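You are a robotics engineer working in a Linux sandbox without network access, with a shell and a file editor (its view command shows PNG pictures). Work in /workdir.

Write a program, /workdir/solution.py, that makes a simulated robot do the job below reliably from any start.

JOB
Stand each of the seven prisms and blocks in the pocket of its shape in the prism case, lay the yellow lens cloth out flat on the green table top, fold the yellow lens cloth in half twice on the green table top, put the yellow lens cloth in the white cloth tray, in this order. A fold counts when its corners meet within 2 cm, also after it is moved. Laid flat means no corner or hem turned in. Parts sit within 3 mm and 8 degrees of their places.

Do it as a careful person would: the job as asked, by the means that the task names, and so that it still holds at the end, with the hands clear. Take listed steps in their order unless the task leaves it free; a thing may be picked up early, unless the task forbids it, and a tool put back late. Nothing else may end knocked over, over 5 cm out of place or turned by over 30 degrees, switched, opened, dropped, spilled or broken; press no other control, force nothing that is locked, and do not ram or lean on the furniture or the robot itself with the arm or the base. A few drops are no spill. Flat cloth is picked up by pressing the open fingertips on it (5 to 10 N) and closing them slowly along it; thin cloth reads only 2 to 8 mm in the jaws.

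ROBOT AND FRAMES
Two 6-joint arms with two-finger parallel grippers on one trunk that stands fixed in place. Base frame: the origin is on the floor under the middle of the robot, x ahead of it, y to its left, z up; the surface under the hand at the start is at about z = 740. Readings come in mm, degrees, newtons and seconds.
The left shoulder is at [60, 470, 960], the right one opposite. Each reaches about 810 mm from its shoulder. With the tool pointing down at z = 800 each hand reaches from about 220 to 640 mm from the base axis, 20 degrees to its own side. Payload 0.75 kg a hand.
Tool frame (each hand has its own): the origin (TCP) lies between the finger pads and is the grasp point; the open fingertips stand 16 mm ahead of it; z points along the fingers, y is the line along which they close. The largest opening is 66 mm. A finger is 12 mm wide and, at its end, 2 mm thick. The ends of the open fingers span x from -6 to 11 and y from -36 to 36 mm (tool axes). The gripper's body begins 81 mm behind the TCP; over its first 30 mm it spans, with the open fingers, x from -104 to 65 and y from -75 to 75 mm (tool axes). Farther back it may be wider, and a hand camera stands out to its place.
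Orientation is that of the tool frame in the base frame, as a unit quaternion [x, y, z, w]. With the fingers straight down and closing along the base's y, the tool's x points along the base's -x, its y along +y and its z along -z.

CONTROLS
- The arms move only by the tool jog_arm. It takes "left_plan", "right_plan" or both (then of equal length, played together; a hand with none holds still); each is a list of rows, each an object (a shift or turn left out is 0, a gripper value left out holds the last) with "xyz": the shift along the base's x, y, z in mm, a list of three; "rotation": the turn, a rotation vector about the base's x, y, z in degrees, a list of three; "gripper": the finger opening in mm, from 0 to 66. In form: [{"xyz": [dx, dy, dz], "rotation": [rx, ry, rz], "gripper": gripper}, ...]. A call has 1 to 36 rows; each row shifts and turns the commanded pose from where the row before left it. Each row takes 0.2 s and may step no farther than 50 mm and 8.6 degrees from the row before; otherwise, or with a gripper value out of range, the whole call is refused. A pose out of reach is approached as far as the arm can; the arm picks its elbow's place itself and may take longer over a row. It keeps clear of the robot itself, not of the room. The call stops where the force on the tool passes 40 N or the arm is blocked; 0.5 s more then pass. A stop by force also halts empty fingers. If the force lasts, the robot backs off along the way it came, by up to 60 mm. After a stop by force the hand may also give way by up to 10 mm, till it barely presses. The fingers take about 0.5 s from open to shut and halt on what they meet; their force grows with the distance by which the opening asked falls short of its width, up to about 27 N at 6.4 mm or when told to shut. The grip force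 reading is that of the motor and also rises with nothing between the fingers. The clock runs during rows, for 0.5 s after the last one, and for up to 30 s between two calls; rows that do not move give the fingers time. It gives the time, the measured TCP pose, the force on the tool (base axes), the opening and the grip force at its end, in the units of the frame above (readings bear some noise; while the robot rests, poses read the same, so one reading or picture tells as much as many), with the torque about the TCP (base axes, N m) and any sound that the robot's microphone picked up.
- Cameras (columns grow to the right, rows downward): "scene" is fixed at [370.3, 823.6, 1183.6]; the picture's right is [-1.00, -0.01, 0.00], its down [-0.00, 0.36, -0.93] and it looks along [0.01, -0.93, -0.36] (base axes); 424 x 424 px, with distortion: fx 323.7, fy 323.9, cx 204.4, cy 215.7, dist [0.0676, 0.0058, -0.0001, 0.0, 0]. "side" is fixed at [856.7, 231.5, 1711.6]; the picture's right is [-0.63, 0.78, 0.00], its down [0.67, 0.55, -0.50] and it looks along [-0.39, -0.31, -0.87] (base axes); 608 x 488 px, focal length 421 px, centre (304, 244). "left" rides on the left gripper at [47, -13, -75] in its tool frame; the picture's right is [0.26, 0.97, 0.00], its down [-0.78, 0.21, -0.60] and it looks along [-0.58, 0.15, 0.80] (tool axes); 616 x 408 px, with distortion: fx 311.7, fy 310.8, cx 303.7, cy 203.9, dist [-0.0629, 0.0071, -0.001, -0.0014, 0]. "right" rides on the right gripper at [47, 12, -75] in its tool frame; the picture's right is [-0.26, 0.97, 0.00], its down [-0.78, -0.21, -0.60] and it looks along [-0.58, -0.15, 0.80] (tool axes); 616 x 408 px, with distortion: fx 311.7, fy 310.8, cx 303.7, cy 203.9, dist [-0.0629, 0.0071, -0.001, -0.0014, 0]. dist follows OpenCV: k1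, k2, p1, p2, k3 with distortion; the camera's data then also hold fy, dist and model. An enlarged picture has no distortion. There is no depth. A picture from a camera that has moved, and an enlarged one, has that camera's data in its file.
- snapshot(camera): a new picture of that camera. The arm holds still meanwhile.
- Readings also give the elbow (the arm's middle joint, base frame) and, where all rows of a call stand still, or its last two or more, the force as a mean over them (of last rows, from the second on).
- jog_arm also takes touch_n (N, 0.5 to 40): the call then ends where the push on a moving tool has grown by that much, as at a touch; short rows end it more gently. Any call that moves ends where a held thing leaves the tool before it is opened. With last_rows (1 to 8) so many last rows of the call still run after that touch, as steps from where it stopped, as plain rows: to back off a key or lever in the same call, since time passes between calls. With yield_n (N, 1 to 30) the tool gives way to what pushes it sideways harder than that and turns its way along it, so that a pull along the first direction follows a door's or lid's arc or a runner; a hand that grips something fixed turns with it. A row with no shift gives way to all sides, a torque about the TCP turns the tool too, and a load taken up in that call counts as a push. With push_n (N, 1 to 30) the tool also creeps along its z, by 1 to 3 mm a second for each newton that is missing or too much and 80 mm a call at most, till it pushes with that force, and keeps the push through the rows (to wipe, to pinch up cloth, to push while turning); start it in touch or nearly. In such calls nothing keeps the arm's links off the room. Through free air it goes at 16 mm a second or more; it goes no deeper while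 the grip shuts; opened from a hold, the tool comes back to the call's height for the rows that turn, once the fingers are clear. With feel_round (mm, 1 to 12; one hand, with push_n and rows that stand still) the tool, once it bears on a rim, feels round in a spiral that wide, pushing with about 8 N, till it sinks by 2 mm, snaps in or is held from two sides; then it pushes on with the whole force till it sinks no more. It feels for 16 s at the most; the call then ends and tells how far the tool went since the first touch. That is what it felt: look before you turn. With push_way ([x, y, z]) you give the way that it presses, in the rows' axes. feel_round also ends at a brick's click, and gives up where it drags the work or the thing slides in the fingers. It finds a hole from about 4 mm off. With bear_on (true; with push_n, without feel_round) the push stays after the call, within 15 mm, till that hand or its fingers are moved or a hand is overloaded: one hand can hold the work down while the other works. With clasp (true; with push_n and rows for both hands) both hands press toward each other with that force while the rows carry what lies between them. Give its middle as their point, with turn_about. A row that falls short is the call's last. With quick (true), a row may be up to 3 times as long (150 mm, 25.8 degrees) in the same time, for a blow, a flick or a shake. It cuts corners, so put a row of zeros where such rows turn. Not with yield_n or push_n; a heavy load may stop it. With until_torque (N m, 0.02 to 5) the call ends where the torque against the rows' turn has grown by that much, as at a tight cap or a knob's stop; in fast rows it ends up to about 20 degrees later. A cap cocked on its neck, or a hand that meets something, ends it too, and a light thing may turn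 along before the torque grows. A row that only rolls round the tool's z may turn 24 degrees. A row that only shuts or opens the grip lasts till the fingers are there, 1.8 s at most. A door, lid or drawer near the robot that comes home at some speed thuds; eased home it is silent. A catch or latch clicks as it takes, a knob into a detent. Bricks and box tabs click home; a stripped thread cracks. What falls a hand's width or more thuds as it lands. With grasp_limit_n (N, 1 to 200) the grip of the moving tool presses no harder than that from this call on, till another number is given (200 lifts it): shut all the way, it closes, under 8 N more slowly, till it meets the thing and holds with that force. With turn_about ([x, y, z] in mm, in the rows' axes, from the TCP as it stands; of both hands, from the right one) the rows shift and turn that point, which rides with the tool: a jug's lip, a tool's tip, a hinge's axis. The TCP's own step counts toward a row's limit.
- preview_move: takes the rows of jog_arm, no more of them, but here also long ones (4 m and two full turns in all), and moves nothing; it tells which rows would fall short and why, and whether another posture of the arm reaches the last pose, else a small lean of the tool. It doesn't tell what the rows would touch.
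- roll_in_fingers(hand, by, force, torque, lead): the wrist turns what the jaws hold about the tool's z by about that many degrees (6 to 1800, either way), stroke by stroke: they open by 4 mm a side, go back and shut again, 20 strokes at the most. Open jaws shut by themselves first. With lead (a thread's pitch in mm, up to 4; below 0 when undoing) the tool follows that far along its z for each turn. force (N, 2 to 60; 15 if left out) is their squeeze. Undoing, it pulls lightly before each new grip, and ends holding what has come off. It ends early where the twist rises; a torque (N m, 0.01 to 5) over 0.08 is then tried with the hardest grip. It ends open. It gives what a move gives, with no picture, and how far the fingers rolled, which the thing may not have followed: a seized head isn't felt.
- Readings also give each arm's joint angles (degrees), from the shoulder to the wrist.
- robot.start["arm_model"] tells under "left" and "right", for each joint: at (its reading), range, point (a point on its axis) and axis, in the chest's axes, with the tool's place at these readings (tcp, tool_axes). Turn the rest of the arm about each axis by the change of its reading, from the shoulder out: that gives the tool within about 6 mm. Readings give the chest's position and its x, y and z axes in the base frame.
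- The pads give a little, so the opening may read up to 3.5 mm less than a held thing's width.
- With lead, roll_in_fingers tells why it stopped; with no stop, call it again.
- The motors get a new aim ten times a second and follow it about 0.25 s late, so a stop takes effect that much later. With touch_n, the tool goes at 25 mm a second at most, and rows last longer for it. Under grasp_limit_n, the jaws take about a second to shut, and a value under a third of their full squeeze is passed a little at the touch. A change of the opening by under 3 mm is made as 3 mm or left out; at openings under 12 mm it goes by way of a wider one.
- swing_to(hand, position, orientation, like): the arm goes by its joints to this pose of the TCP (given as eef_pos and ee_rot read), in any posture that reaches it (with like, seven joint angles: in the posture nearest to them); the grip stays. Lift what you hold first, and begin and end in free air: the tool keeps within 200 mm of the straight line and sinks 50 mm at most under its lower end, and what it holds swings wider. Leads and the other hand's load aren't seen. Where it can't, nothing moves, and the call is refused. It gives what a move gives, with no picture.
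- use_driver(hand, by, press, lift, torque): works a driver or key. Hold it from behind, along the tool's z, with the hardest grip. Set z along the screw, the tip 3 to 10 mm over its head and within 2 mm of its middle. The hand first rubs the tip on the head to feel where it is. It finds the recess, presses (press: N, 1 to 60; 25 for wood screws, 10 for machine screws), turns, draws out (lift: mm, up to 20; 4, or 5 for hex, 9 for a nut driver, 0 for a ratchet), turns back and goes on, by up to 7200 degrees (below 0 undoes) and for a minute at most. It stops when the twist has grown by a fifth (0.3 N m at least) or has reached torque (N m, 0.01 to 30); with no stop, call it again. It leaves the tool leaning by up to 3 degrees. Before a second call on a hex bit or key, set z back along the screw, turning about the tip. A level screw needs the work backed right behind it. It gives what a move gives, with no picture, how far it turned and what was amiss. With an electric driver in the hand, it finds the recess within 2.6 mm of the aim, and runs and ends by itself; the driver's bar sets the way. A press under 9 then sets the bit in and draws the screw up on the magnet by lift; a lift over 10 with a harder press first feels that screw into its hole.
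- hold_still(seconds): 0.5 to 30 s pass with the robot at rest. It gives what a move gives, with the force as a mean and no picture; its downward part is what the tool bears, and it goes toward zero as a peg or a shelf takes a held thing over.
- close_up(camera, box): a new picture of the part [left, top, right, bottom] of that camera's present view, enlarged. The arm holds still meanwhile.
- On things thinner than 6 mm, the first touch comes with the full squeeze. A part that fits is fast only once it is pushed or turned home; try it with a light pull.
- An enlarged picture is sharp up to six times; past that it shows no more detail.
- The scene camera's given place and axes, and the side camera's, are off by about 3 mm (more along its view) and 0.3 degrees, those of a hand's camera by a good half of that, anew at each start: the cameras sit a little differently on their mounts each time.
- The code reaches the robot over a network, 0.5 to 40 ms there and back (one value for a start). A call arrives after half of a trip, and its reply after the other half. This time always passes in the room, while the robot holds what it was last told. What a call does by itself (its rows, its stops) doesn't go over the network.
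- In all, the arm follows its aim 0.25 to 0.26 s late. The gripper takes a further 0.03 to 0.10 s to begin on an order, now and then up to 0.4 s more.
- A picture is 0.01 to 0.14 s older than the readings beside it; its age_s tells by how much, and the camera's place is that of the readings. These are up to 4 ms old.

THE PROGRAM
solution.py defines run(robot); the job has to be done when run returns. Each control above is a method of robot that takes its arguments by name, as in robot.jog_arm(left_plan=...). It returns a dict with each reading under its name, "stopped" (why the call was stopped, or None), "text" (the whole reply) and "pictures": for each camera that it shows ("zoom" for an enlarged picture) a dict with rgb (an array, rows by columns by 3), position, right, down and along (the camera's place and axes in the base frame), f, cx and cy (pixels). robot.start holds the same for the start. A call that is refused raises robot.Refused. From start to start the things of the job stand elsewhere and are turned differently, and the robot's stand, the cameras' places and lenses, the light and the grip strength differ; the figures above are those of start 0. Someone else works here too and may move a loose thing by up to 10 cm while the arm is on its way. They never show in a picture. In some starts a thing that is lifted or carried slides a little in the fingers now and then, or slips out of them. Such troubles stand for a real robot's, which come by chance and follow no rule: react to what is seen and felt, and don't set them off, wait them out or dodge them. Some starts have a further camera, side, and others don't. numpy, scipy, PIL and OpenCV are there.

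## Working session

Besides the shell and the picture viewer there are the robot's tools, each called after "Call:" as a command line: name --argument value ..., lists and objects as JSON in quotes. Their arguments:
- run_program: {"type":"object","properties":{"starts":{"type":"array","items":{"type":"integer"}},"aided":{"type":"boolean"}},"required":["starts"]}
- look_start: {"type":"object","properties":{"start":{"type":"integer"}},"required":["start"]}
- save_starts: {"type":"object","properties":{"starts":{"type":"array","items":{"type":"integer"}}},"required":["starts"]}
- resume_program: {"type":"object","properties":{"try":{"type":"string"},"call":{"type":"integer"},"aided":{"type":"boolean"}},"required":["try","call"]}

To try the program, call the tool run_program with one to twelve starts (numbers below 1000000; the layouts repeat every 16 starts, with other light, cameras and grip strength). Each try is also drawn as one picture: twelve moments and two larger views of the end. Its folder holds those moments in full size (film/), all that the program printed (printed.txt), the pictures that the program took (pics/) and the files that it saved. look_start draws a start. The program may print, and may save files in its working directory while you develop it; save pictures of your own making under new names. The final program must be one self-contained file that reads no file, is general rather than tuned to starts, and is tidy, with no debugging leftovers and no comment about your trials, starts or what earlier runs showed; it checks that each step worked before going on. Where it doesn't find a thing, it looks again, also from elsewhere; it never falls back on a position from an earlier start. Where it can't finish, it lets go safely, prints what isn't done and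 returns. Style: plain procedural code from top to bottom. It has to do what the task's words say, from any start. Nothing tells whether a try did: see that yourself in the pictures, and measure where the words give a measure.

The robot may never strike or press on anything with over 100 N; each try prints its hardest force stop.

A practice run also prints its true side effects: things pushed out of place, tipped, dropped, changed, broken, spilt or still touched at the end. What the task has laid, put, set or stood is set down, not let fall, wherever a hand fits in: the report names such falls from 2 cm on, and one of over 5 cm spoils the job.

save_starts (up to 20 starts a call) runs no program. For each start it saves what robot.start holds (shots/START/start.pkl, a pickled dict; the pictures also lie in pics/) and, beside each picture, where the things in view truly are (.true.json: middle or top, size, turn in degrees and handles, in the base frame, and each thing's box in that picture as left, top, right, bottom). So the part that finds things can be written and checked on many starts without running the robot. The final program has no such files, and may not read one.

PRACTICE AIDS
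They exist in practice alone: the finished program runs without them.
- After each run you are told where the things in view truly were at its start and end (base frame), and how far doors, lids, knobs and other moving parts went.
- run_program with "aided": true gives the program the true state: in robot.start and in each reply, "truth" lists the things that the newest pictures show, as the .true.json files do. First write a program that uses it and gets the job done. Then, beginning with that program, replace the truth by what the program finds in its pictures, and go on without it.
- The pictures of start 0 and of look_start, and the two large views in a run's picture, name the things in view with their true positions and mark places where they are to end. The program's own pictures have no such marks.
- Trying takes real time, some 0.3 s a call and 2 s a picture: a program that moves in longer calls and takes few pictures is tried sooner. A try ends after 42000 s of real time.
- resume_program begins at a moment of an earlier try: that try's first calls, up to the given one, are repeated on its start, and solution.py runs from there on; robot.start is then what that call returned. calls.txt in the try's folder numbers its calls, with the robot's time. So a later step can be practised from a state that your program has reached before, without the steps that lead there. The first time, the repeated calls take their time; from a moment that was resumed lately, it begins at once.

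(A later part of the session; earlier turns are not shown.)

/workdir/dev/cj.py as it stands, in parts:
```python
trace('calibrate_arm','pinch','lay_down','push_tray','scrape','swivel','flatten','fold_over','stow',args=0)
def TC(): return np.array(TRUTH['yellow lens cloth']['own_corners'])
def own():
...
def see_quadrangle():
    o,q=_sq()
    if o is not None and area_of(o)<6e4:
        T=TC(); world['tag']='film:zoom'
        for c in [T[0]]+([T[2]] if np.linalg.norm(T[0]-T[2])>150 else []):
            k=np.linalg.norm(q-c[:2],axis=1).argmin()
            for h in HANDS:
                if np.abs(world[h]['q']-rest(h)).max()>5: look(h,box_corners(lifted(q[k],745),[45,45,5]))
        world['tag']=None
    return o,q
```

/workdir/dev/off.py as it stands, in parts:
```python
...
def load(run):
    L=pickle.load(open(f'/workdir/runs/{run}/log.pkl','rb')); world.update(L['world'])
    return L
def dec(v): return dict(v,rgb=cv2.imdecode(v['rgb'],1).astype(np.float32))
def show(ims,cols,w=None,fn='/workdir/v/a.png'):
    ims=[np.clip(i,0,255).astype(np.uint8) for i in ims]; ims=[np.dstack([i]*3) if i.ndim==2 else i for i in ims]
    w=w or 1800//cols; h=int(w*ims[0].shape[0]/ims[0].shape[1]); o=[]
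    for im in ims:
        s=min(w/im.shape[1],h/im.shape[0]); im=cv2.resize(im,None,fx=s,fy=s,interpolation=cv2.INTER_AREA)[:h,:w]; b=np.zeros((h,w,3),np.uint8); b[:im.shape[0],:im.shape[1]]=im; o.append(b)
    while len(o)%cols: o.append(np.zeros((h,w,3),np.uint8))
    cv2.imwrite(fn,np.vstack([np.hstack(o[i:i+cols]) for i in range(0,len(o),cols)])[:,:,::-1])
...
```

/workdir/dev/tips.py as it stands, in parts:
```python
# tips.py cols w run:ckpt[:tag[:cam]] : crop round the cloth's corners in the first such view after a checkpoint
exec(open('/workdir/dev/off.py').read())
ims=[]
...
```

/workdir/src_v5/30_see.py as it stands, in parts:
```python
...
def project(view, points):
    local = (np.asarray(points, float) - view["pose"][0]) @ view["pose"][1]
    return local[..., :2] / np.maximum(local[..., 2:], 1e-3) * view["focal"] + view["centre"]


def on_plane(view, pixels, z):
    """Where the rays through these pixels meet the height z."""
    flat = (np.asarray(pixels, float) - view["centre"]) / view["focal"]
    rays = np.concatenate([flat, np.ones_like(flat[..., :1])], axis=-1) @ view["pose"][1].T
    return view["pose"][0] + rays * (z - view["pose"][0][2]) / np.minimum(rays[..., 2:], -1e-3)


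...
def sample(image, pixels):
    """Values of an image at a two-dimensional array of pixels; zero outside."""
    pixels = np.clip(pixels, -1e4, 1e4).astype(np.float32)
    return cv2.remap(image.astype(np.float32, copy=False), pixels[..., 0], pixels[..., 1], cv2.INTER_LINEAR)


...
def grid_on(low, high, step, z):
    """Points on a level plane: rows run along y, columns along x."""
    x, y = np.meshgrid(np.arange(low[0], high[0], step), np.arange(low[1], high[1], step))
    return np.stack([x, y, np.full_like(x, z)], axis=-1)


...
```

View /workdir/v/a.png

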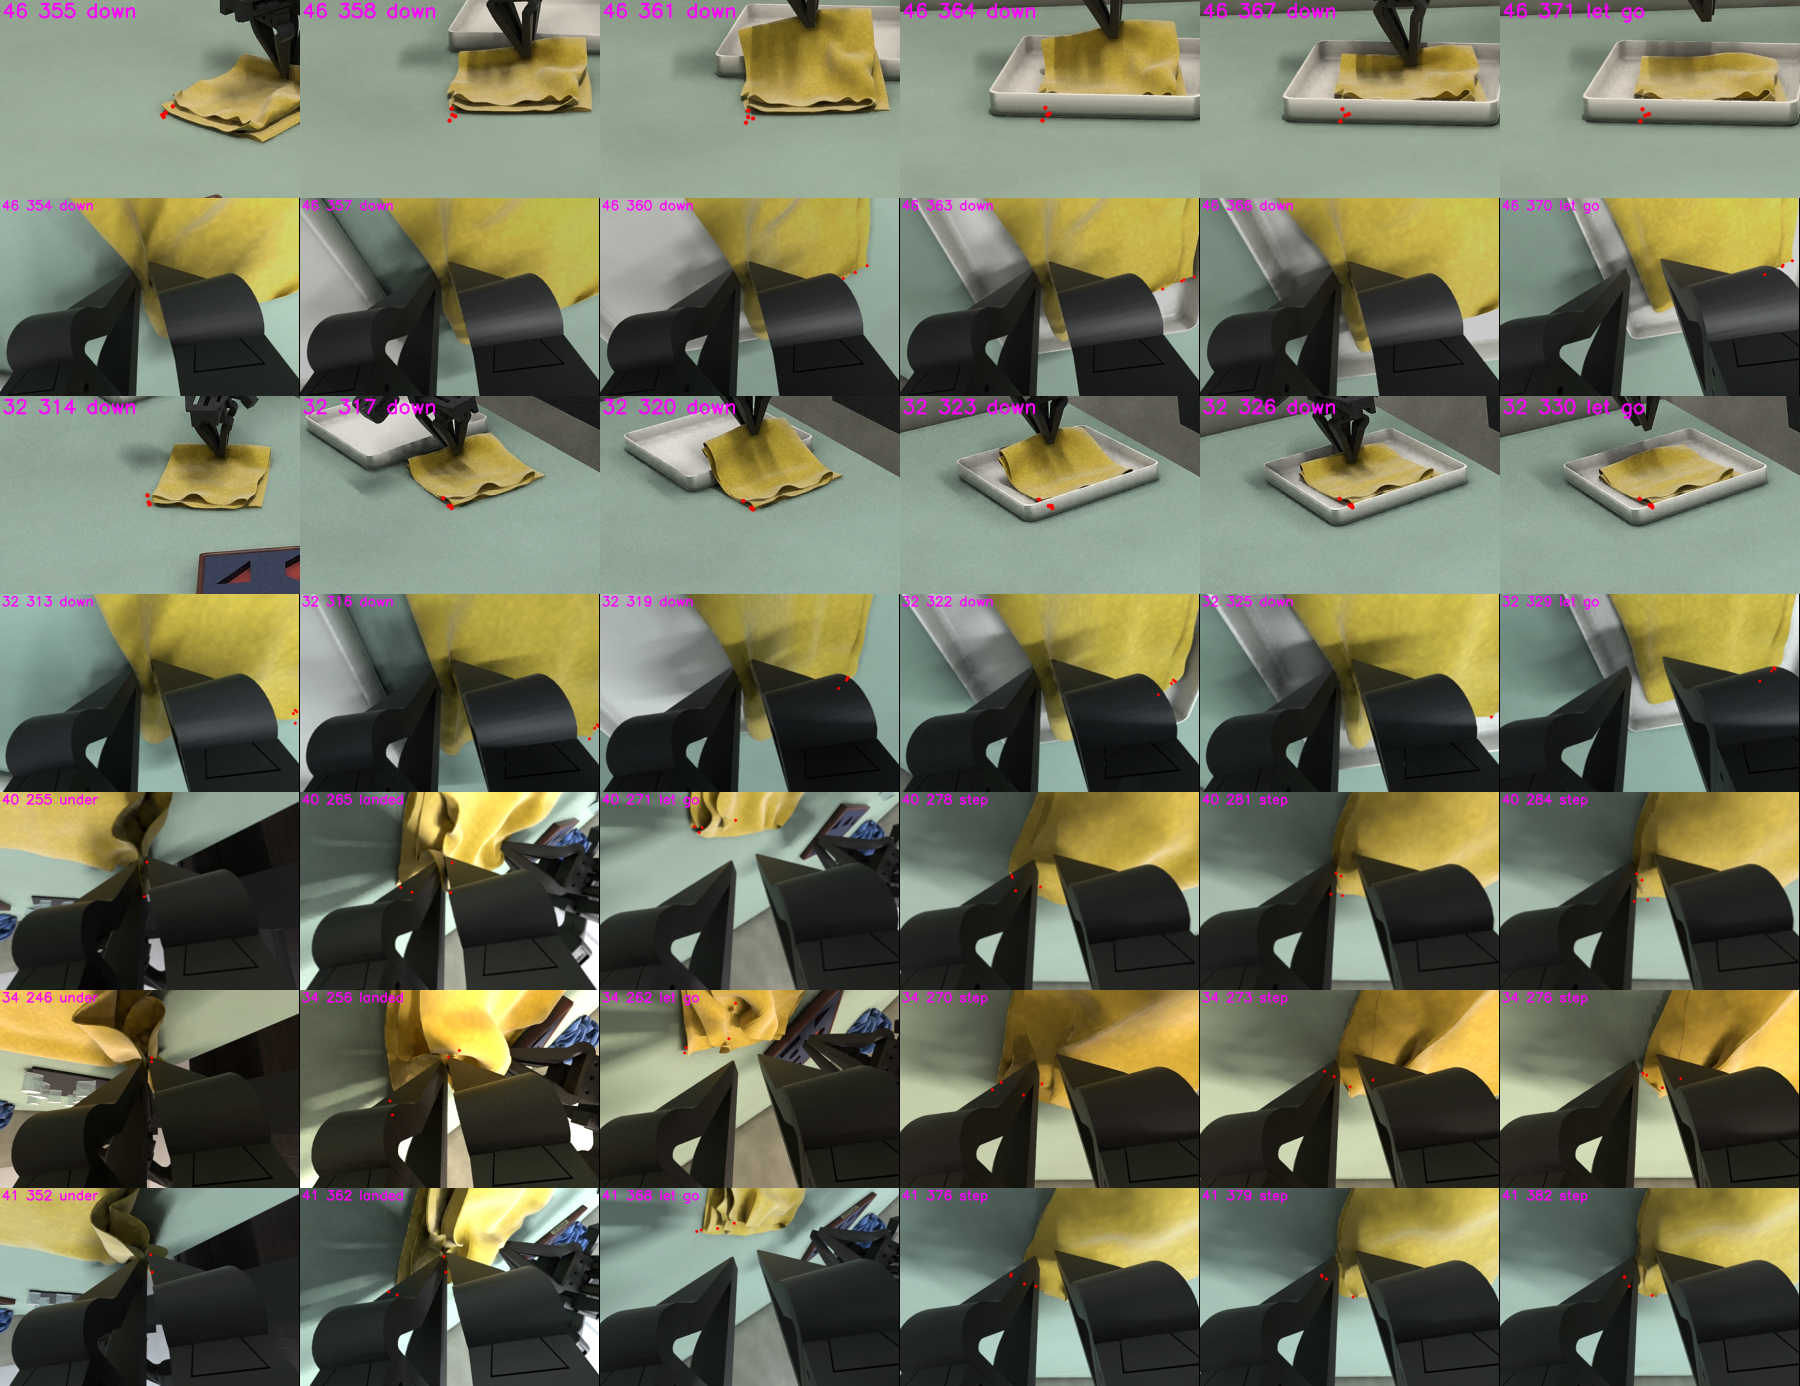

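```bash
cd /workdir && cat > dev/pk.py <<'E'
# pk.py cols w ckpt runs : top view of the packet and zooms before a checkpoint
exec(open('/workdir/dev/off.py').read())
ims=[]
def norm(im): return np.ascontiguousarray((im*200/np.percentile(im,90)).clip(0,255).astype(np.uint8))
for run in sys.argv[4:]:
    L=load(run)
    if sys.argv[3] not in L['ckpt']: continue
    n=L['ckpt'][sys.argv[3]][0]; vs=[v for v in L['views'] if n-4<v['n']<=n]
    for v in [v for v in vs if v['tag']=='watch'][-1:]+[v for v in vs if v['tag']=='film:zoom'][-2:]:
        d=dec(v); T=np.array(v['truth']['yellow lens cloth']['own_corners'],float); c=T.mean(0)
        c,h=(c+[-70,70,0],110) if v['tag']=='watch' else (c+[-15,15,0],48)
        g=grid_on(c-h,c+h,h/200,747.).transpose(1,0,2)[::-1,::-1]
        im=norm(sample(d['rgb'],project(d,g)))
        for k,p in enumerate(on_plane(d,project(d,T),747.)):
            if v['tag']!='watch': cv2.putText(im,str(k),(int((c[1]+h-p[1])*200/h)-4,int((c[0]+h-p[0])*200/h)+4),0,.45,(255,0,0),1)
        cv2.putText(im,run.split('start')[1]+v['camera'][0],(3,24),0,.8,(255,0,255),2); ims.append(im)
show(ims,int(sys.argv[1]),int(sys.argv[2]))
E
python3 dev/pk.py 6 320 packet $(for s in 32 33 34 35 36 37 40 41 46 47; do echo 104_start$s; done)
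```

```text
(no output)
```

View /workdir/v/a.png

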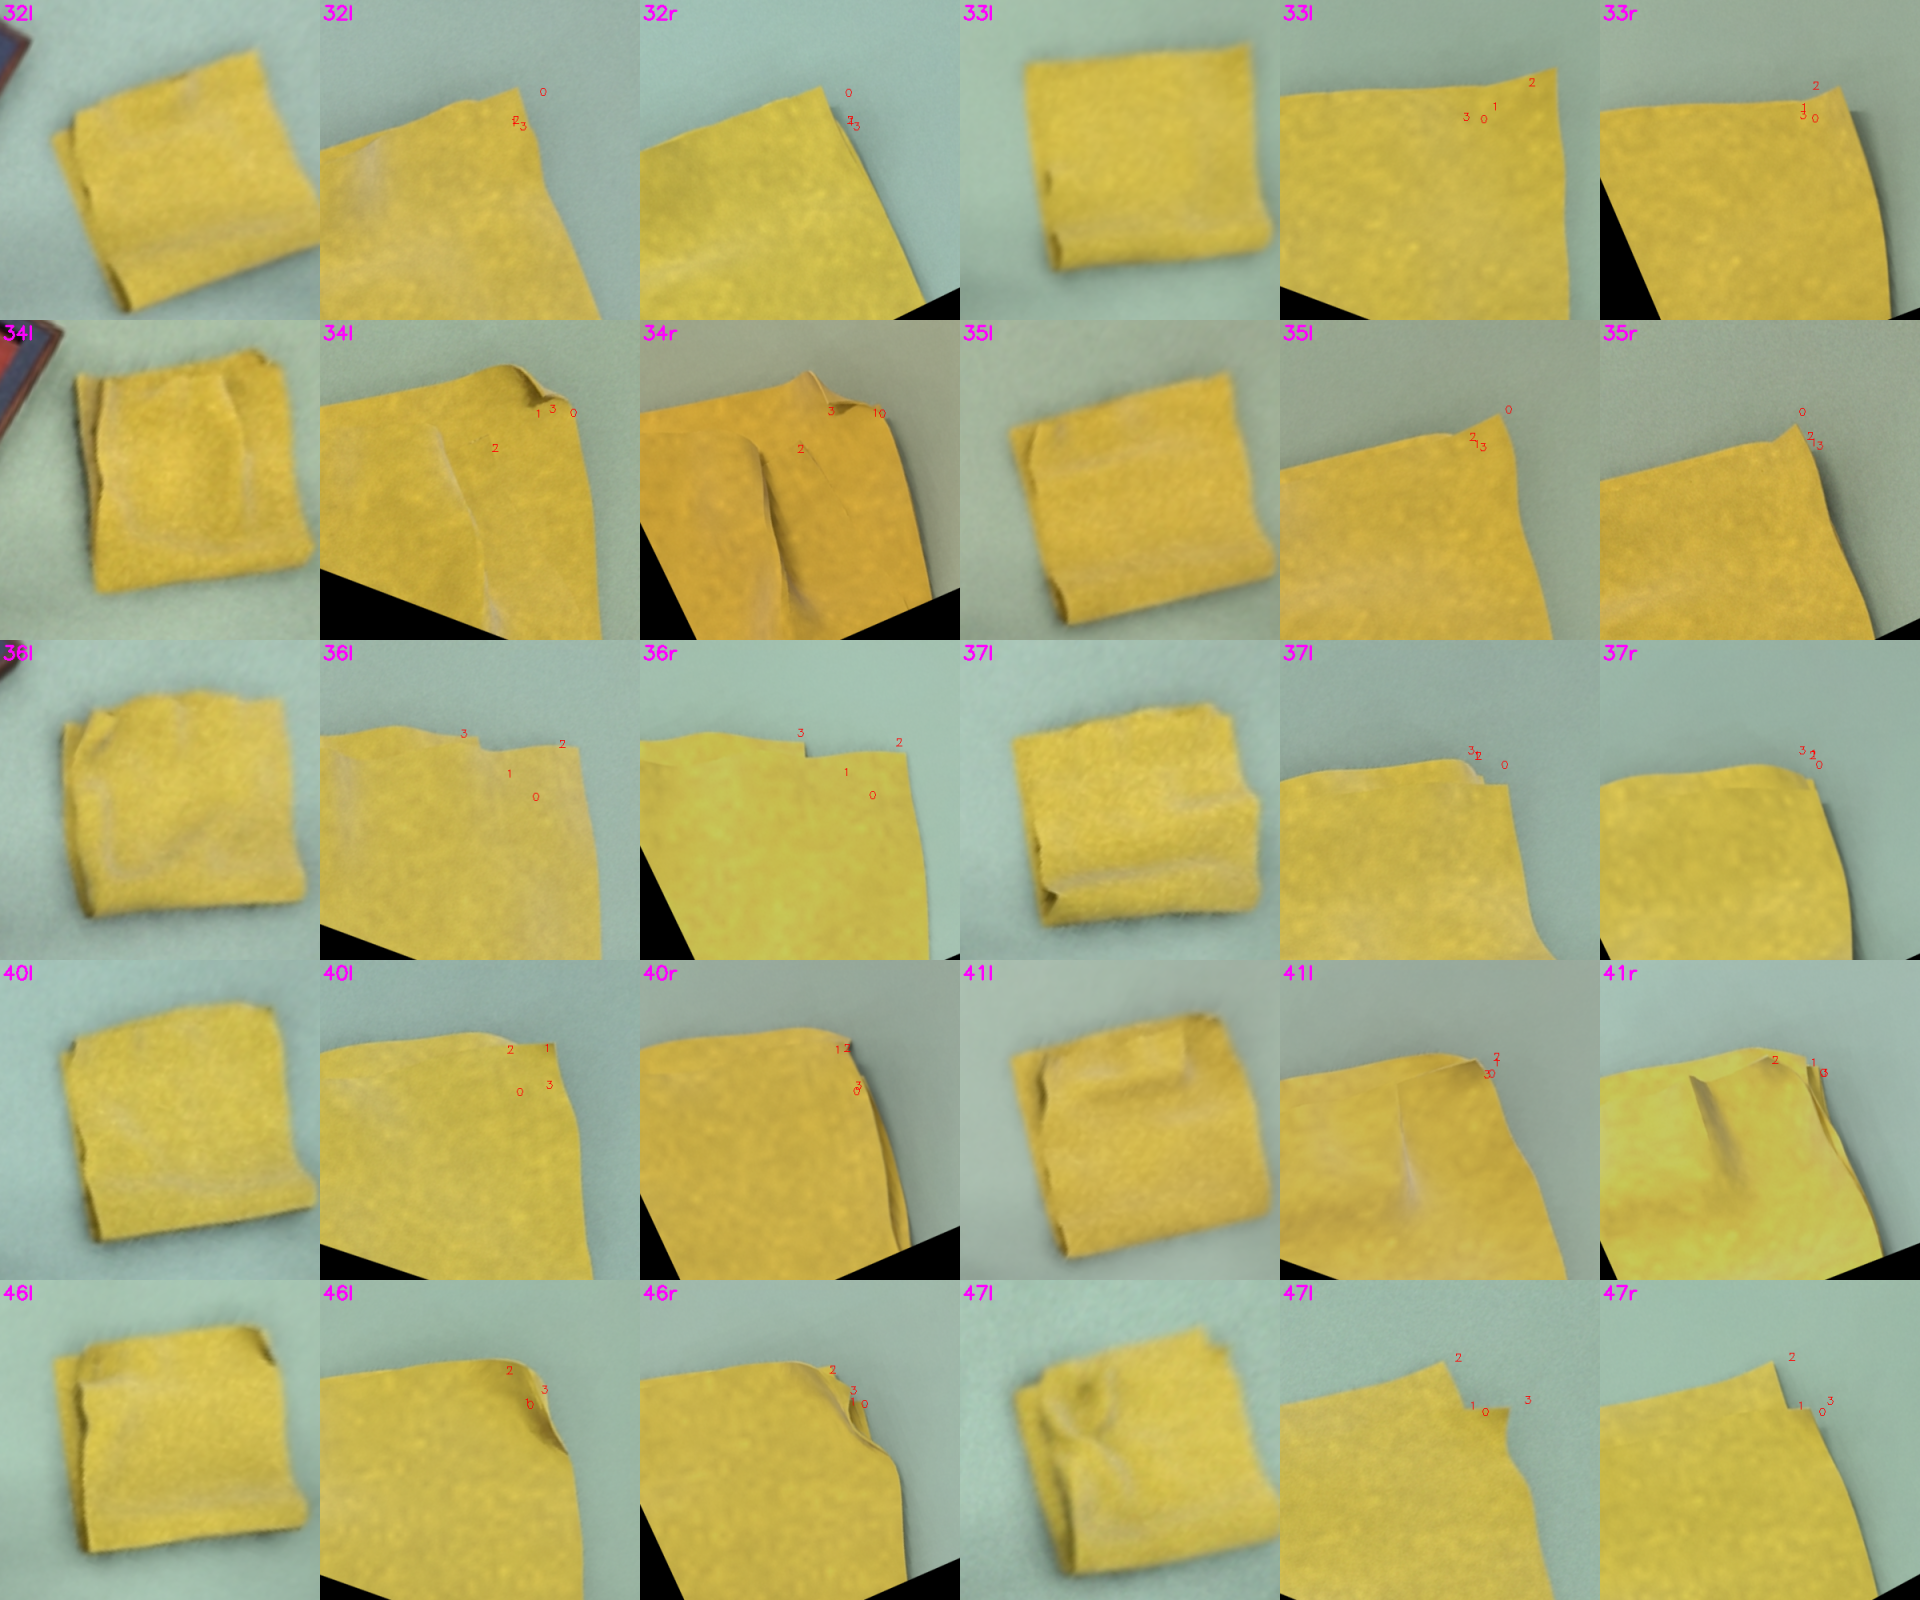

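```bash
cd /workdir && wc -l src/*.py && cat src/87_folds.py
```

```text
   205 src/10_arm.py
   192 src/20_move.py
   133 src/30_see.py
   171 src/40_case.py
    76 src/45_calibrate.py
   209 src/50_prisms.py
   449 src/60_handle.py
   218 src/70_cloth.py
   345 src/80_fold.py
   170 src/82_stroke.py
   116 src/85_spread.py
   192 src/87_folds.py
   141 src/88_job.py
    14 src/90_start.py
  2631 total


# ---------------------------------------------------------------- folding the cloth

# The way of a corner that is folded over: its advance and its height, as shares of the whole distance.
ARCH = [(0.03, 0.09), (0.14, 0.2), (0.32, 0.31), (0.52, 0.35), (0.7, 0.31), (0.83, 0.215), (0.915, 0.135), (0.97, 0.07), (1.01, 0.0)]


def see_quadrangle():
    """The cloth's outline and its quadrangle, seen from above; two times None if there is none."""
    outline = see_cloth()
    return outline, None if outline is None else quadrangle(outline, 0.0)


def measures(quad, outline, depth, length):
    """Tells whether the cloth is a rectangle of about this depth, ahead of the robot, and this length."""
    excess = sides_of(quad) - [depth, length, depth, length]
    stray = shape_of(outline, [{"at": corner} for corner in quad])[1]
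    log("MEASURES", sides_of(quad).round(), round(stray))
    return excess.min() > -22.0 and excess.max() < 18.0 and stray < 18.0


def find_tip(hand, corner, within):
    """The outermost point of the cloth near a corner, as a hand's camera shows it, and whether the table shows beyond it.
    None if no cloth lies there."""
    view, frame = look(hand), frame_of(corner)
    grid, free = grid_on((-within, -within), (within, within), 0.5, 2.0), ~finger_mask(view)
    yellow = sample(cloth_mask(view) & free, project(view, apply(frame, grid))) > 0.5
    points = grid[largest_patch(yellow) & yellow]
    if len(points) < 120:
        return None
    foremost = points[points[:, 0] < points[:, 0].min() + 5.0]
    point = np.array([foremost[:, 0].min(), (foremost[:, 1].min() + foremost[:, 1].max()) / 2, 0.0])
    beyond = apply(frame, point + grid_on((-3, -4), (0, 5), 1.0, 2.0))
    return dict(corner, at=apply(frame, point)[:2], plain=sample(free, project(view, beyond)).min() > 0.5)


def convey(ways, speed=14.0):
    """Lead hands that hold the cloth through poses, going on where a wrinkle gives in the jaws. Tells whether they
    got through with it."""
    for _ in range(3):
        through = move(ways, speed)
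        if through or not all(map(has_cloth, ways)):
            break
        ways = {hand: way[-1:] for hand, way in ways.items()}
    return through and all(map(has_cloth, ways))


def bite_of(way):
    """Where the fingertips hold the cloth, in the frame of the pinched corner."""
    return apply(inverse(frame_of(way["corner"])), way.get("touch", pinch_point(way["corner"], 25.0)))


def arch(way, target, tilt, lean):
    """Poses that carry a pinched corner over and set it on another corner. On the way the hand tilts outward by `tilt`
    and comes to lean by `lean`."""
    corner, bite = way["corner"], bite_of(way)
    off = closing_way(corner, way["yaw"]) - corner["inward"]
    first, last = apply(frame_of(corner), bite), apply(frame_of(target), bite * [1, -1, 1])
    spin, poses = wrap(target["inward"] - corner["inward"] + 180.0) - 2 * off, []
    for t, (x, z) in zip(np.linspace(0.0, 1.0, len(ARCH)), ARCH):
        R = turn(2, t * spin) @ way["pose"][1] @ turn(1, t * (way["lean"] - lean))
        R = to_matrix(t * t * tilt * bearing(target["inward"] - off - 90.0)) @ R
        poses.append((first + x * (last - first) + (z * np.linalg.norm(last - first) + 8.0 + 6.0 * abs(R[2, 0])) * UP - R @ TIP, R))
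    return poses


def corner_stances(hand, corner, facing):
    """Stances for pinching a corner along its bisector, at best with the camera looking toward the heading `facing`."""
    return pinch_stances(hand, corner, lambda yaw: 0.5 * abs(closing_way(corner, yaw) - corner["inward"])
                         + 25.0 * (abs(wrap(yaw - facing)) > 90.0))


def landing(hand, way, target):
    """A stance on a corner, with the best way for the hand to set that corner on another one; None if there is none."""
    turns, points = itertools.product((30, 15, 0), (0, 15, 30, 40, 47)), things()
    for cost, tilt, lean in sorted((0.2 * abs(lean - way["lean"]) - 0.3 * tilt, tilt, lean) for tilt, lean in turns):
        poses = arch(way, target, tilt, lean)
        if apply(poses[-1], BODY_CORNERS)[:, 2].min() > TABLE_Z + 14.0 and clearance(poses[-1], 24.0, points) > 8.0:
            track = straight_track(hand, poses + [shifted(poses[-1], 20.0 * UP - 18.0 * bearing(target["inward"]))], way["q"], 1)
            if track is not None:
                return dict(way, cost=way["cost"] + cost + min(effort(hand, poses[-1])[1], 60.0), turn=(tilt, lean),
                            end={"q": track[-2], "pose": poses[-1], "gape": 24.0})
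    return None


def folding_stances(near, far):
    """Stances of both hands on the near corners from which they can set them on the far ones; None if there are none."""
    options = {}
    for hand in HANDS:
        ways = (landing(hand, way, far[hand]) for way in corner_stances(hand, near[hand], 90.0 * ACROSS[hand])[:12])
        options[hand] = sorted(filter(None, ways), key=lambda way: way["cost"])
    return next((ways for ways in joint_stances(options) if apart({hand: way["end"] for hand, way in ways.items()}) > 15.0), None)


def leave_corners(corners):
    """Open the fingers on corners that have been set down, and lift them off outward, clear of the layers below."""
    move({hand: [shifted(tool(hand), 8.0 * abs(tool(hand)[1][2, 1]) * UP)] for hand in corners}, 2.0)
    set_grips({hand: 16.0 for hand in corners}, 3)
    ways = {}
    for hand, corner in corners.items():
        pose, out = tool(hand), -bearing(corner["inward"])
        options = [[shifted(pose, shift) for shift in (6.0 * UP + 0.6 * far * out, 20.0 * UP + far * out, 40.0 * UP + far * out - 15.0 * pose[1][:, 2])]
                   for far in (18.0, 9.0, 0.0, -9.0)]
        ways[hand] = next((way for way in options if straight_track(hand, way) is not None), options[-1])
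    move(ways, 6.0)


def left_lying(hand, way):
    """Raise a pinched corner and look under it. Gives the corner of a layer that has stayed on the table, or None."""
    aside = 28.0 * bearing(way["corner"]["inward"]) - (4.0 + 0.7 * way["lean"]) * bearing(way["yaw"])
    convey({hand: [shifted(tool(hand), 48.0 * UP + aside)]}, 10.0)
    probe("under", [hand])
    return find_tip(hand, way["corner"], 38.0)


def take_all_layers(chosen, attempt):
    """Pinch the cloth at these stances. Where the right hand misses a layer, it lays what it has got on that layer's
    corner, and the hands let go. Tells whether they hold all layers."""
    if not pinch(chosen, attempt):
        return False
    pose, corner = tool("right"), chosen["right"]["corner"]
    lying = left_lying("right", chosen["right"])
    log("  lying", lying and apply(inverse(frame_of(corner)), lifted(lying["at"], TABLE_Z)).round())
    rel("under", {"right": corner})
    if lying is None:
        return True
    convey({"right": [shifted(pose, lifted(lying["at"] - corner["at"], z)) for z in (20.0, 7.0)]}, 8.0)
    release(chosen)
    tread({"right": lying})
    return False


def fold_over(corners, plies, attempt):
    """Lay the cloth's near corners on its far ones and press them flat. Tells whether the hands got through."""
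    far, near = dict(zip(HANDS, corners[0::3])), {hand: dict(corner, plies=plies) for hand, corner in zip(HANDS, corners[1:3])}
    chosen = folding_stances(near, far)
    log(" fold", chosen and {h[0]: (round(w["yaw"]), w["lean"], w["turn"], round(w["cost"])) for h, w in chosen.items()})
    if chosen is None or not (pinch(chosen) if plies == 1 else take_all_layers(chosen, attempt)):
        return False

    def ways(part):
        return {hand: arch(way, far[hand], *way["turn"])[part] for hand, way in chosen.items()}

    if not convey(ways(slice(0, 6))):
        return False
    probe("look", [])
    seen = {hand: find_tip(hand, corner, 35.0) for hand, corner in far.items()}
    log("  seen", {h[0]: c and ((c["at"] - far[h]["at"]).round(), int(c["plain"])) for h, c in seen.items()})
    for hand, corner in seen.items():
        target = corner if corner and corner["plain"] else far[hand]
        way = landing(hand, chosen[hand], target)
        if way:
            chosen[hand], far[hand] = way, target
    rel("seen", far)
    if not convey(ways(slice(6, None)), 10.0):
        return False
    settle(ways(-1), 1.5, 2)
    probe("landed", HANDS)
    rel("landed", far)
    leave_corners(far)
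    probe("let go", HANDS)
    rel("let go", far)
    tread(far if plies == 1 else {"right": far["right"]}, 3 + 3 * plies)
    rel("trod", far)
    world["cloth"] = lifted(np.mean([corner["at"] for corner in far.values()], axis=0) - [CLOTH_SIDE / 4, 0.0], TABLE_Z)
    return True


def stow(quad, attempt):
    """Pinch the packet at the middle of its last fold, which wraps all its layers, and tow it over the rim into the tray.
    Tells whether the hand got through."""
    spine, (middle, axes) = on_side(quad, 1), world["tray"]
    turning = wrap(heading(axes[:, 1]) - spine["inward"])
    ways = pinch_stances("right", spine, lambda yaw: 0.5 * abs(wrap(yaw + turning - heading(axes[:, 0]))))
    step_aside(["left"])
    log(" stow", ways and (round(ways[0]["yaw"]), ways[0]["lean"], round(ways[0]["cost"])))
    if not ways or not pinch({"right": ways[0]}, attempt):
        return False
    over = [middle + y * axes[:, 1] + z * UP for y, z in ((165, 14), (145, 48), (105, 56), (40, 52), (-25, 42), (-52, 30), (-52, 10))]
    shares, first = np.array([0.0, 0.25, 0.5, 0.75]), lifted(tip("right"), over[0][2])
    points = list(first + np.outer(shares, over[0] - first)) + over
    yaws = ways[0]["yaw"] + turning * np.r_[np.sin(shares * np.pi / 2), np.ones(len(over))]
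    world["cloth"] = middle
    for part in (slice(0, 2), slice(2, 5), slice(5, 7), slice(7, 9), slice(9, None)):
        if not lead({"right": points[part]}, {"right": yaws[part]}, 12.0):
            return False
        probe("down", ["right"])
        result("tow")
    release(["right"])
    probe("let go", ["right"])
    return True
```

```bash
cd /workdir && cat src/88_job.py src/90_start.py && cat dev/cj.py && cat dev/e81.py && cat dev/full.py && cat dev/mk.sh
```

```text
def see_tray():
    """Find the tray anew, where it was or elsewhere. Tells whether it was found."""
    views = []
    for spot in (world["tray"][0], (420, -250), (420, -500), (420, 30)):
        views += watch(spot)
        found = find_tray(views)
        if found:
            world["tray"] = found
            return True
    return False


def shift_tray(travel):
    """Push the tray along the table and look where it has got to."""
    step_aside(["left"])
    push_tray(travel)
    world["tray"] = shifted(world["tray"], travel)
    see_tray()
    log("tray", world["tray"][0], heading(world["tray"][1][:, 0]))


def restore_tray():
    """Push the tray back to where it stood. Tells whether it stands there."""
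    see_tray()
    for _ in range(3):
        travel = world["tray's home"] - world["tray"][0]
        if abs(travel[1]) > 15.0:
            shift_tray(travel)
    return np.linalg.norm(world["tray's home"] - world["tray"][0]) < 45.0


def clear_place():
    """Push the tray aside and choose a place for the flat cloth. Tells whether the tray was found."""
    views = watch((420, -350)) + watch((420, 30))
    cloth, green, seen = chart(views)
    world.update(tray=find_tray(views), cloth=MAP[cloth].mean(axis=0) if cloth.any() else np.array([580.0, -300.0, TABLE_Z]))
    if world["tray"] is None:
        world["tray"] = np.array([420.0, -400.0, TABLE_Z]), np.eye(3)
        if not see_tray():
            return False
    vacated = region_of(rectangle(world["tray"], TRAY_SIDE + 50.0, TRAY_SIDE + 50.0))
    room = depth_in(ndimage.binary_closing(green | cloth | vacated | ~seen, np.ones((3, 3))))
    on_table = (green | cloth)[150:450, :70].sum(axis=0) > 0.3 * seen[150:450, :70].sum(axis=0)
    world.update({"place": choose_place(room), "edge": MAP[0, :70, 0][~on_table].max(initial=150.0) + 3.0, "tray's home": world["tray"][0]})
    log("edge", world["edge"])
    log("place", world["place"][0], heading(world["place"][1][:, 0]), "tray", world["tray"][0], heading(world["tray"][1][:, 0]))
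    make_room()
    return True


def make_room():
    """Push the tray to the right of the cloth's place, if it does not stand there."""
    border = world["place"][0][1] - CLOTH_SIDE / 2 - 155.0
    for _ in range(3):
        x, excess = world["tray"][0][0], rectangle(world["tray"], TRAY_SIDE, TRAY_SIDE)[:, 1].max() - border
        if excess > 12.0:
            shift_tray(np.array([np.clip(x, 370.0, 420.0) - x, -excess, 0.0]))


def bring(goal, width):
    """Slide the cloth to a point, square to the robot and with its long sides pointing ahead. Gives its quadrangle there,
    or None if it has not got its full depth and this width then."""
    for attempt in range(5):
        outline, quad = see_quadrangle()
        if outline is None:
            return None
        here, (depth, across, _, _) = pose_of(quad), sides_of(quad)
        there, off = (goal, turn(2, -90.0 * (across > 1.3 * depth))), here[0] - goal
        near = -15.0 < off[0] < 22.0 and abs(off[1]) < 24.0 and reach_to("left", quad[0]) < 706.0
        if attempt == 4 or (near and gap(here, there)[1] < 9.0):
            break
        if width == CLOTH_SIDE:
            draw(here, there)
        else:
            spots, halfway = np.outer([1, -1], (-40.0, 90.0) if across > depth else (0.0, 52.0)), blend(here, there, 0.5)
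            if not slide(here, there, spots) and slide(here, halfway, spots):
                slide(halfway, there, spots)
    return quad if measures(quad, outline, CLOTH_SIDE, width) else None


def fold(goal, plies):
    """Fold the cloth in half at a point of the table. Tells whether it has half its depth then."""
    for attempt in range(4):
        quad = bring(goal, CLOTH_SIDE / plies)
        result("brought")
        checkpoint("brought%d" % plies)
        if quad is None:
            return False
        if fold_over([corner_of(quad, quad, k) for k in range(4)], plies, attempt):
            break
        if any(map(has_cloth, HANDS)):
            return False
    outline, quad = see_quadrangle()
    return outline is not None and measures(quad, outline, CLOTH_SIDE / 2, CLOTH_SIDE / plies)


def make_strip():
    if not spread_cloth():
        return "laying the cloth flat"
    result("flat")
    checkpoint("flat")
    return first_fold()


def first_fold():
    done = fold(world["place"][0], 1)
    result("fold1")
    checkpoint("strip")
    return None if done else "the first fold"


def make_packet():
    done = fold(np.array([395.0, min(world["place"][0][1] + 70.0, -60.0), TABLE_Z]), 2)
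    result("fold2")
    checkpoint("packet")
    return None if done else "the second fold"


def stow_packet():
    see_tray()
    make_room()
    for attempt in range(2):
        outline, quad = see_quadrangle()
        if outline is None or not measures(quad, outline, CLOTH_SIDE / 2, CLOTH_SIDE / 2):
            return "the second fold"
        if stow(quad, attempt):
            break
    else:
        return "putting the cloth in the tray"
    outline, quad = see_quadrangle()
    result("stowed")
    checkpoint("stowed")
    measures(quad, outline, CLOTH_SIDE / 2, CLOTH_SIDE / 2)
    return None


def fold_and_stow():
    """One go at the cloth, from whatever state it is in. Gives the step that failed, or None."""
    return make_strip() or make_packet() or stow_packet()


# ---------------------------------------------------------------- the job

def wake_up(robot):
    start = robot.start
    world.update(robot=robot, sightings=[], stay=0, case=None, loose={}, seated={}, missed=[],
                 lenses={camera: as_view(picture) for camera, picture in start["pictures"].items()})
    for hand in HANDS:
        shoulder = np.array(start["arm_model"][hand]["point"][1]) + [0.0, 0.0, start["chest position"][2]]
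        world[hand] = {"shoulder": shoulder, "calibration": np.zeros(len(CALIBRATION_SPREAD)), "slack": np.zeros(6)}
        world[hand]["q"] = read_joints(hand, start)
        world[hand]["mount"] = compose(inverse(tool(hand)), world["lenses"][hand]["pose"])
    take_readings(start)
trace('calibrate_arm','pinch','lay_down','push_tray','scrape','swivel','flatten','fold_over','stow',args=0)
def TC(): return np.array(TRUTH['yellow lens cloth']['own_corners'])
def own():
    t=TRUTH.get('yellow lens cloth'); return t and (np.array(t['own_corners']).astype(int).tolist(),t['lies_open'],t['top_z'])
_pw=plan_way
def plan_way(*a):
    r=_pw(*a)
    if r is None: log('NO PLAN')
    return r
_sc=see_cloth
def see_cloth():
    world['tag']='watch'; o=_sc(); world['tag']=None
    if o is not None:
        sides,stray=shape_of(o,four_corners(o,0.)); log('SEE area',area_of(o)/9e4,sides.round(),stray,own())
        if area_of(o)>7e4 and TRUTH:
            q=quadrangle(o,0.); T=TC(); s=''
            for k in range(4):
                j=np.linalg.norm(q[k]-T[:,:2],axis=1).argmin(); c=corner_of(o,q,k)
                s+=' | d%2d z%2d s%2d b%2d'%(np.linalg.norm(q[k]-T[j,:2]),T[j,2]-740,c['short'],c['blunt'])
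            log('STATE',TRUTH['yellow lens cloth']['lies_open'],'t%d'%(TRUTH['yellow lens cloth']['top_z']-740),s,sides_of(q).round().astype(int),q.mean(0).round().astype(int),round(heading(pose_of(q)[1][:,0])))
    return o
_insp=inspect
def inspect(ch):
    world['tag']='hover'; r=_insp(ch); world['tag']=None
    log(' inspect',{h[0]:(w['corner']['at'].round().tolist(),r and r[h]['at'].round().tolist(),round(w['yaw']),w['lean'],round(w['cost'])) for h,w in ch.items()}); return r
_pc=press_and_close
def press_and_close(ch):
    T=TC() if TRUTH else np.zeros((4,3)); _pc(ch)
    for h,w in ch.items():
        d=np.linalg.norm(T[:,:2]-w['corner']['at'],axis=1); k=d.argmin(); R=turn(2,-w['corner']['inward']); c=lifted(w['corner']['at'],TABLE_Z)
        log('PINCH',h[0],w['kind'],int(w['depth']),'off %d lean %d ang %d r %d'%(wrap(w['yaw']+90-w['corner']['inward'],180),w['lean'],w['corner']['angle'],reach_to(h,c)),'k%d d%d z%d'%(k,d[k],T[k,2]-741),'open',opening(h),'touch',(R@(w.get('touch',c)-c))[:2].round(),'pin',(R@(tip(h)-c))[:2].round())
PROBE=[True]
def probe(tag,hands):
    if not PROBE[0]: return
    world['tag']='film:'+tag
    for h in hands: look(h)
    if tag!='look': look('scene',box_corners(lifted(TC().mean(0),770),[130,160,40]))
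    world['tag']='film:look' if tag=='look' else None
    if tag!='look': log('  probe',tag,TC().astype(int).tolist(),{h[0]:(tip(h).round().astype(int).tolist(),opening(h)) for h in hands})
def result(tag):
    if not TRUTH: return
    T=TC(); D=np.linalg.norm(T[:,None]-T[None],axis=2); VIEWS[-1]['result']=tag
    log('RES',tag,'max %.0f'%D.max(),['%d/%d: %+.0f %+.0f %+.0f'%(i,j,*(T[i]-T[j])) for i in range(4) for j in range(i) if D[i,j]<80])
def prepare(robot):
    wake_up(robot); locate_case(); swing('right',rest('right'),grip=66.)
    calibrate_arm('left',['left']); swing('left',rest('left')); calibrate_arm('right',['left','right'])
    for n in OUTLINES:
        if n in TRUTH: world['loose'][n]=(np.array(TRUTH[n]['centre']),np.eye(3))
    clear_place(); checkpoint('cal')
def cloth_job(f=None):
    r=(f or fold_and_stow)(); log('FAILED',r); print(r)
    if r: put_down(world['place'])
    if not r: log('restored',restore_tray())
    result('end')
def run(robot): dev_run(robot,main)
_meas=measures
def measures(quad,outline,depth,length):
    r=_meas(quad,outline,depth,length); T=TC(); D=np.sort(np.linalg.norm(T[:,None]-T[None],axis=2),axis=1)
    worst=D[:,1].max() if length>200 else D.max(); log('   verdict',r,'true %.0f'%worst); return r or worst<40

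def rel(tag,targets):
    if not TRUTH: return
    T=TC(); s=''
    for h,t in targets.items():
        s+=' |%s'%h[0]
        for a in range(4):
            d=turn(2,-t['inward'])@(T[a]-lifted(t['at'],741))
            if np.linalg.norm(d)<70: s+=' %d:%+d %+d z%d'%(a,*d.round())
    log('  REL',tag,s)
_sq=see_quadrangle
def see_quadrangle():
    o,q=_sq()
    if o is not None and area_of(o)<6e4:
        T=TC(); world['tag']='film:zoom'
        for c in [T[0]]+([T[2]] if np.linalg.norm(T[0]-T[2])>150 else []):
            k=np.linalg.norm(q-c[:2],axis=1).argmin()
            for h in HANDS:
                if np.abs(world[h]['q']-rest(h)).max()>5: look(h,box_corners(lifted(q[k],745),[45,45,5]))
        world['tag']=None
    return o,q
_sc2=see_cloth
def see_cloth():
    if 'flat' not in CKPT and _Rob.n>330: raise RuntimeError('slow spreading')
    return _sc2()
def main(robot):
    prepare(robot); cloth_job()
trace('next_transfer','pick','set_down','put_aside','insert','check_seats','stand_prisms',args=1)
def main(robot):
    wake_up(robot); locate_case(); swing('right',rest('right'),grip=66.)
    calibrate_arm('left',['left']); print('prisms',stand_prisms(),world['readings']['clock'])
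    swing('left',rest('left')); calibrate_arm('right',['left','right'])
    checkpoint('prisms'); clear_place(); checkpoint('cal'); cloth_job()
#!/bin/bash
cd /workdir; cat src/*.py dev/hooks.py dev/trace.py "$@" > solution.py; python3 -m py_compile solution.py
dev/dup.sh
```

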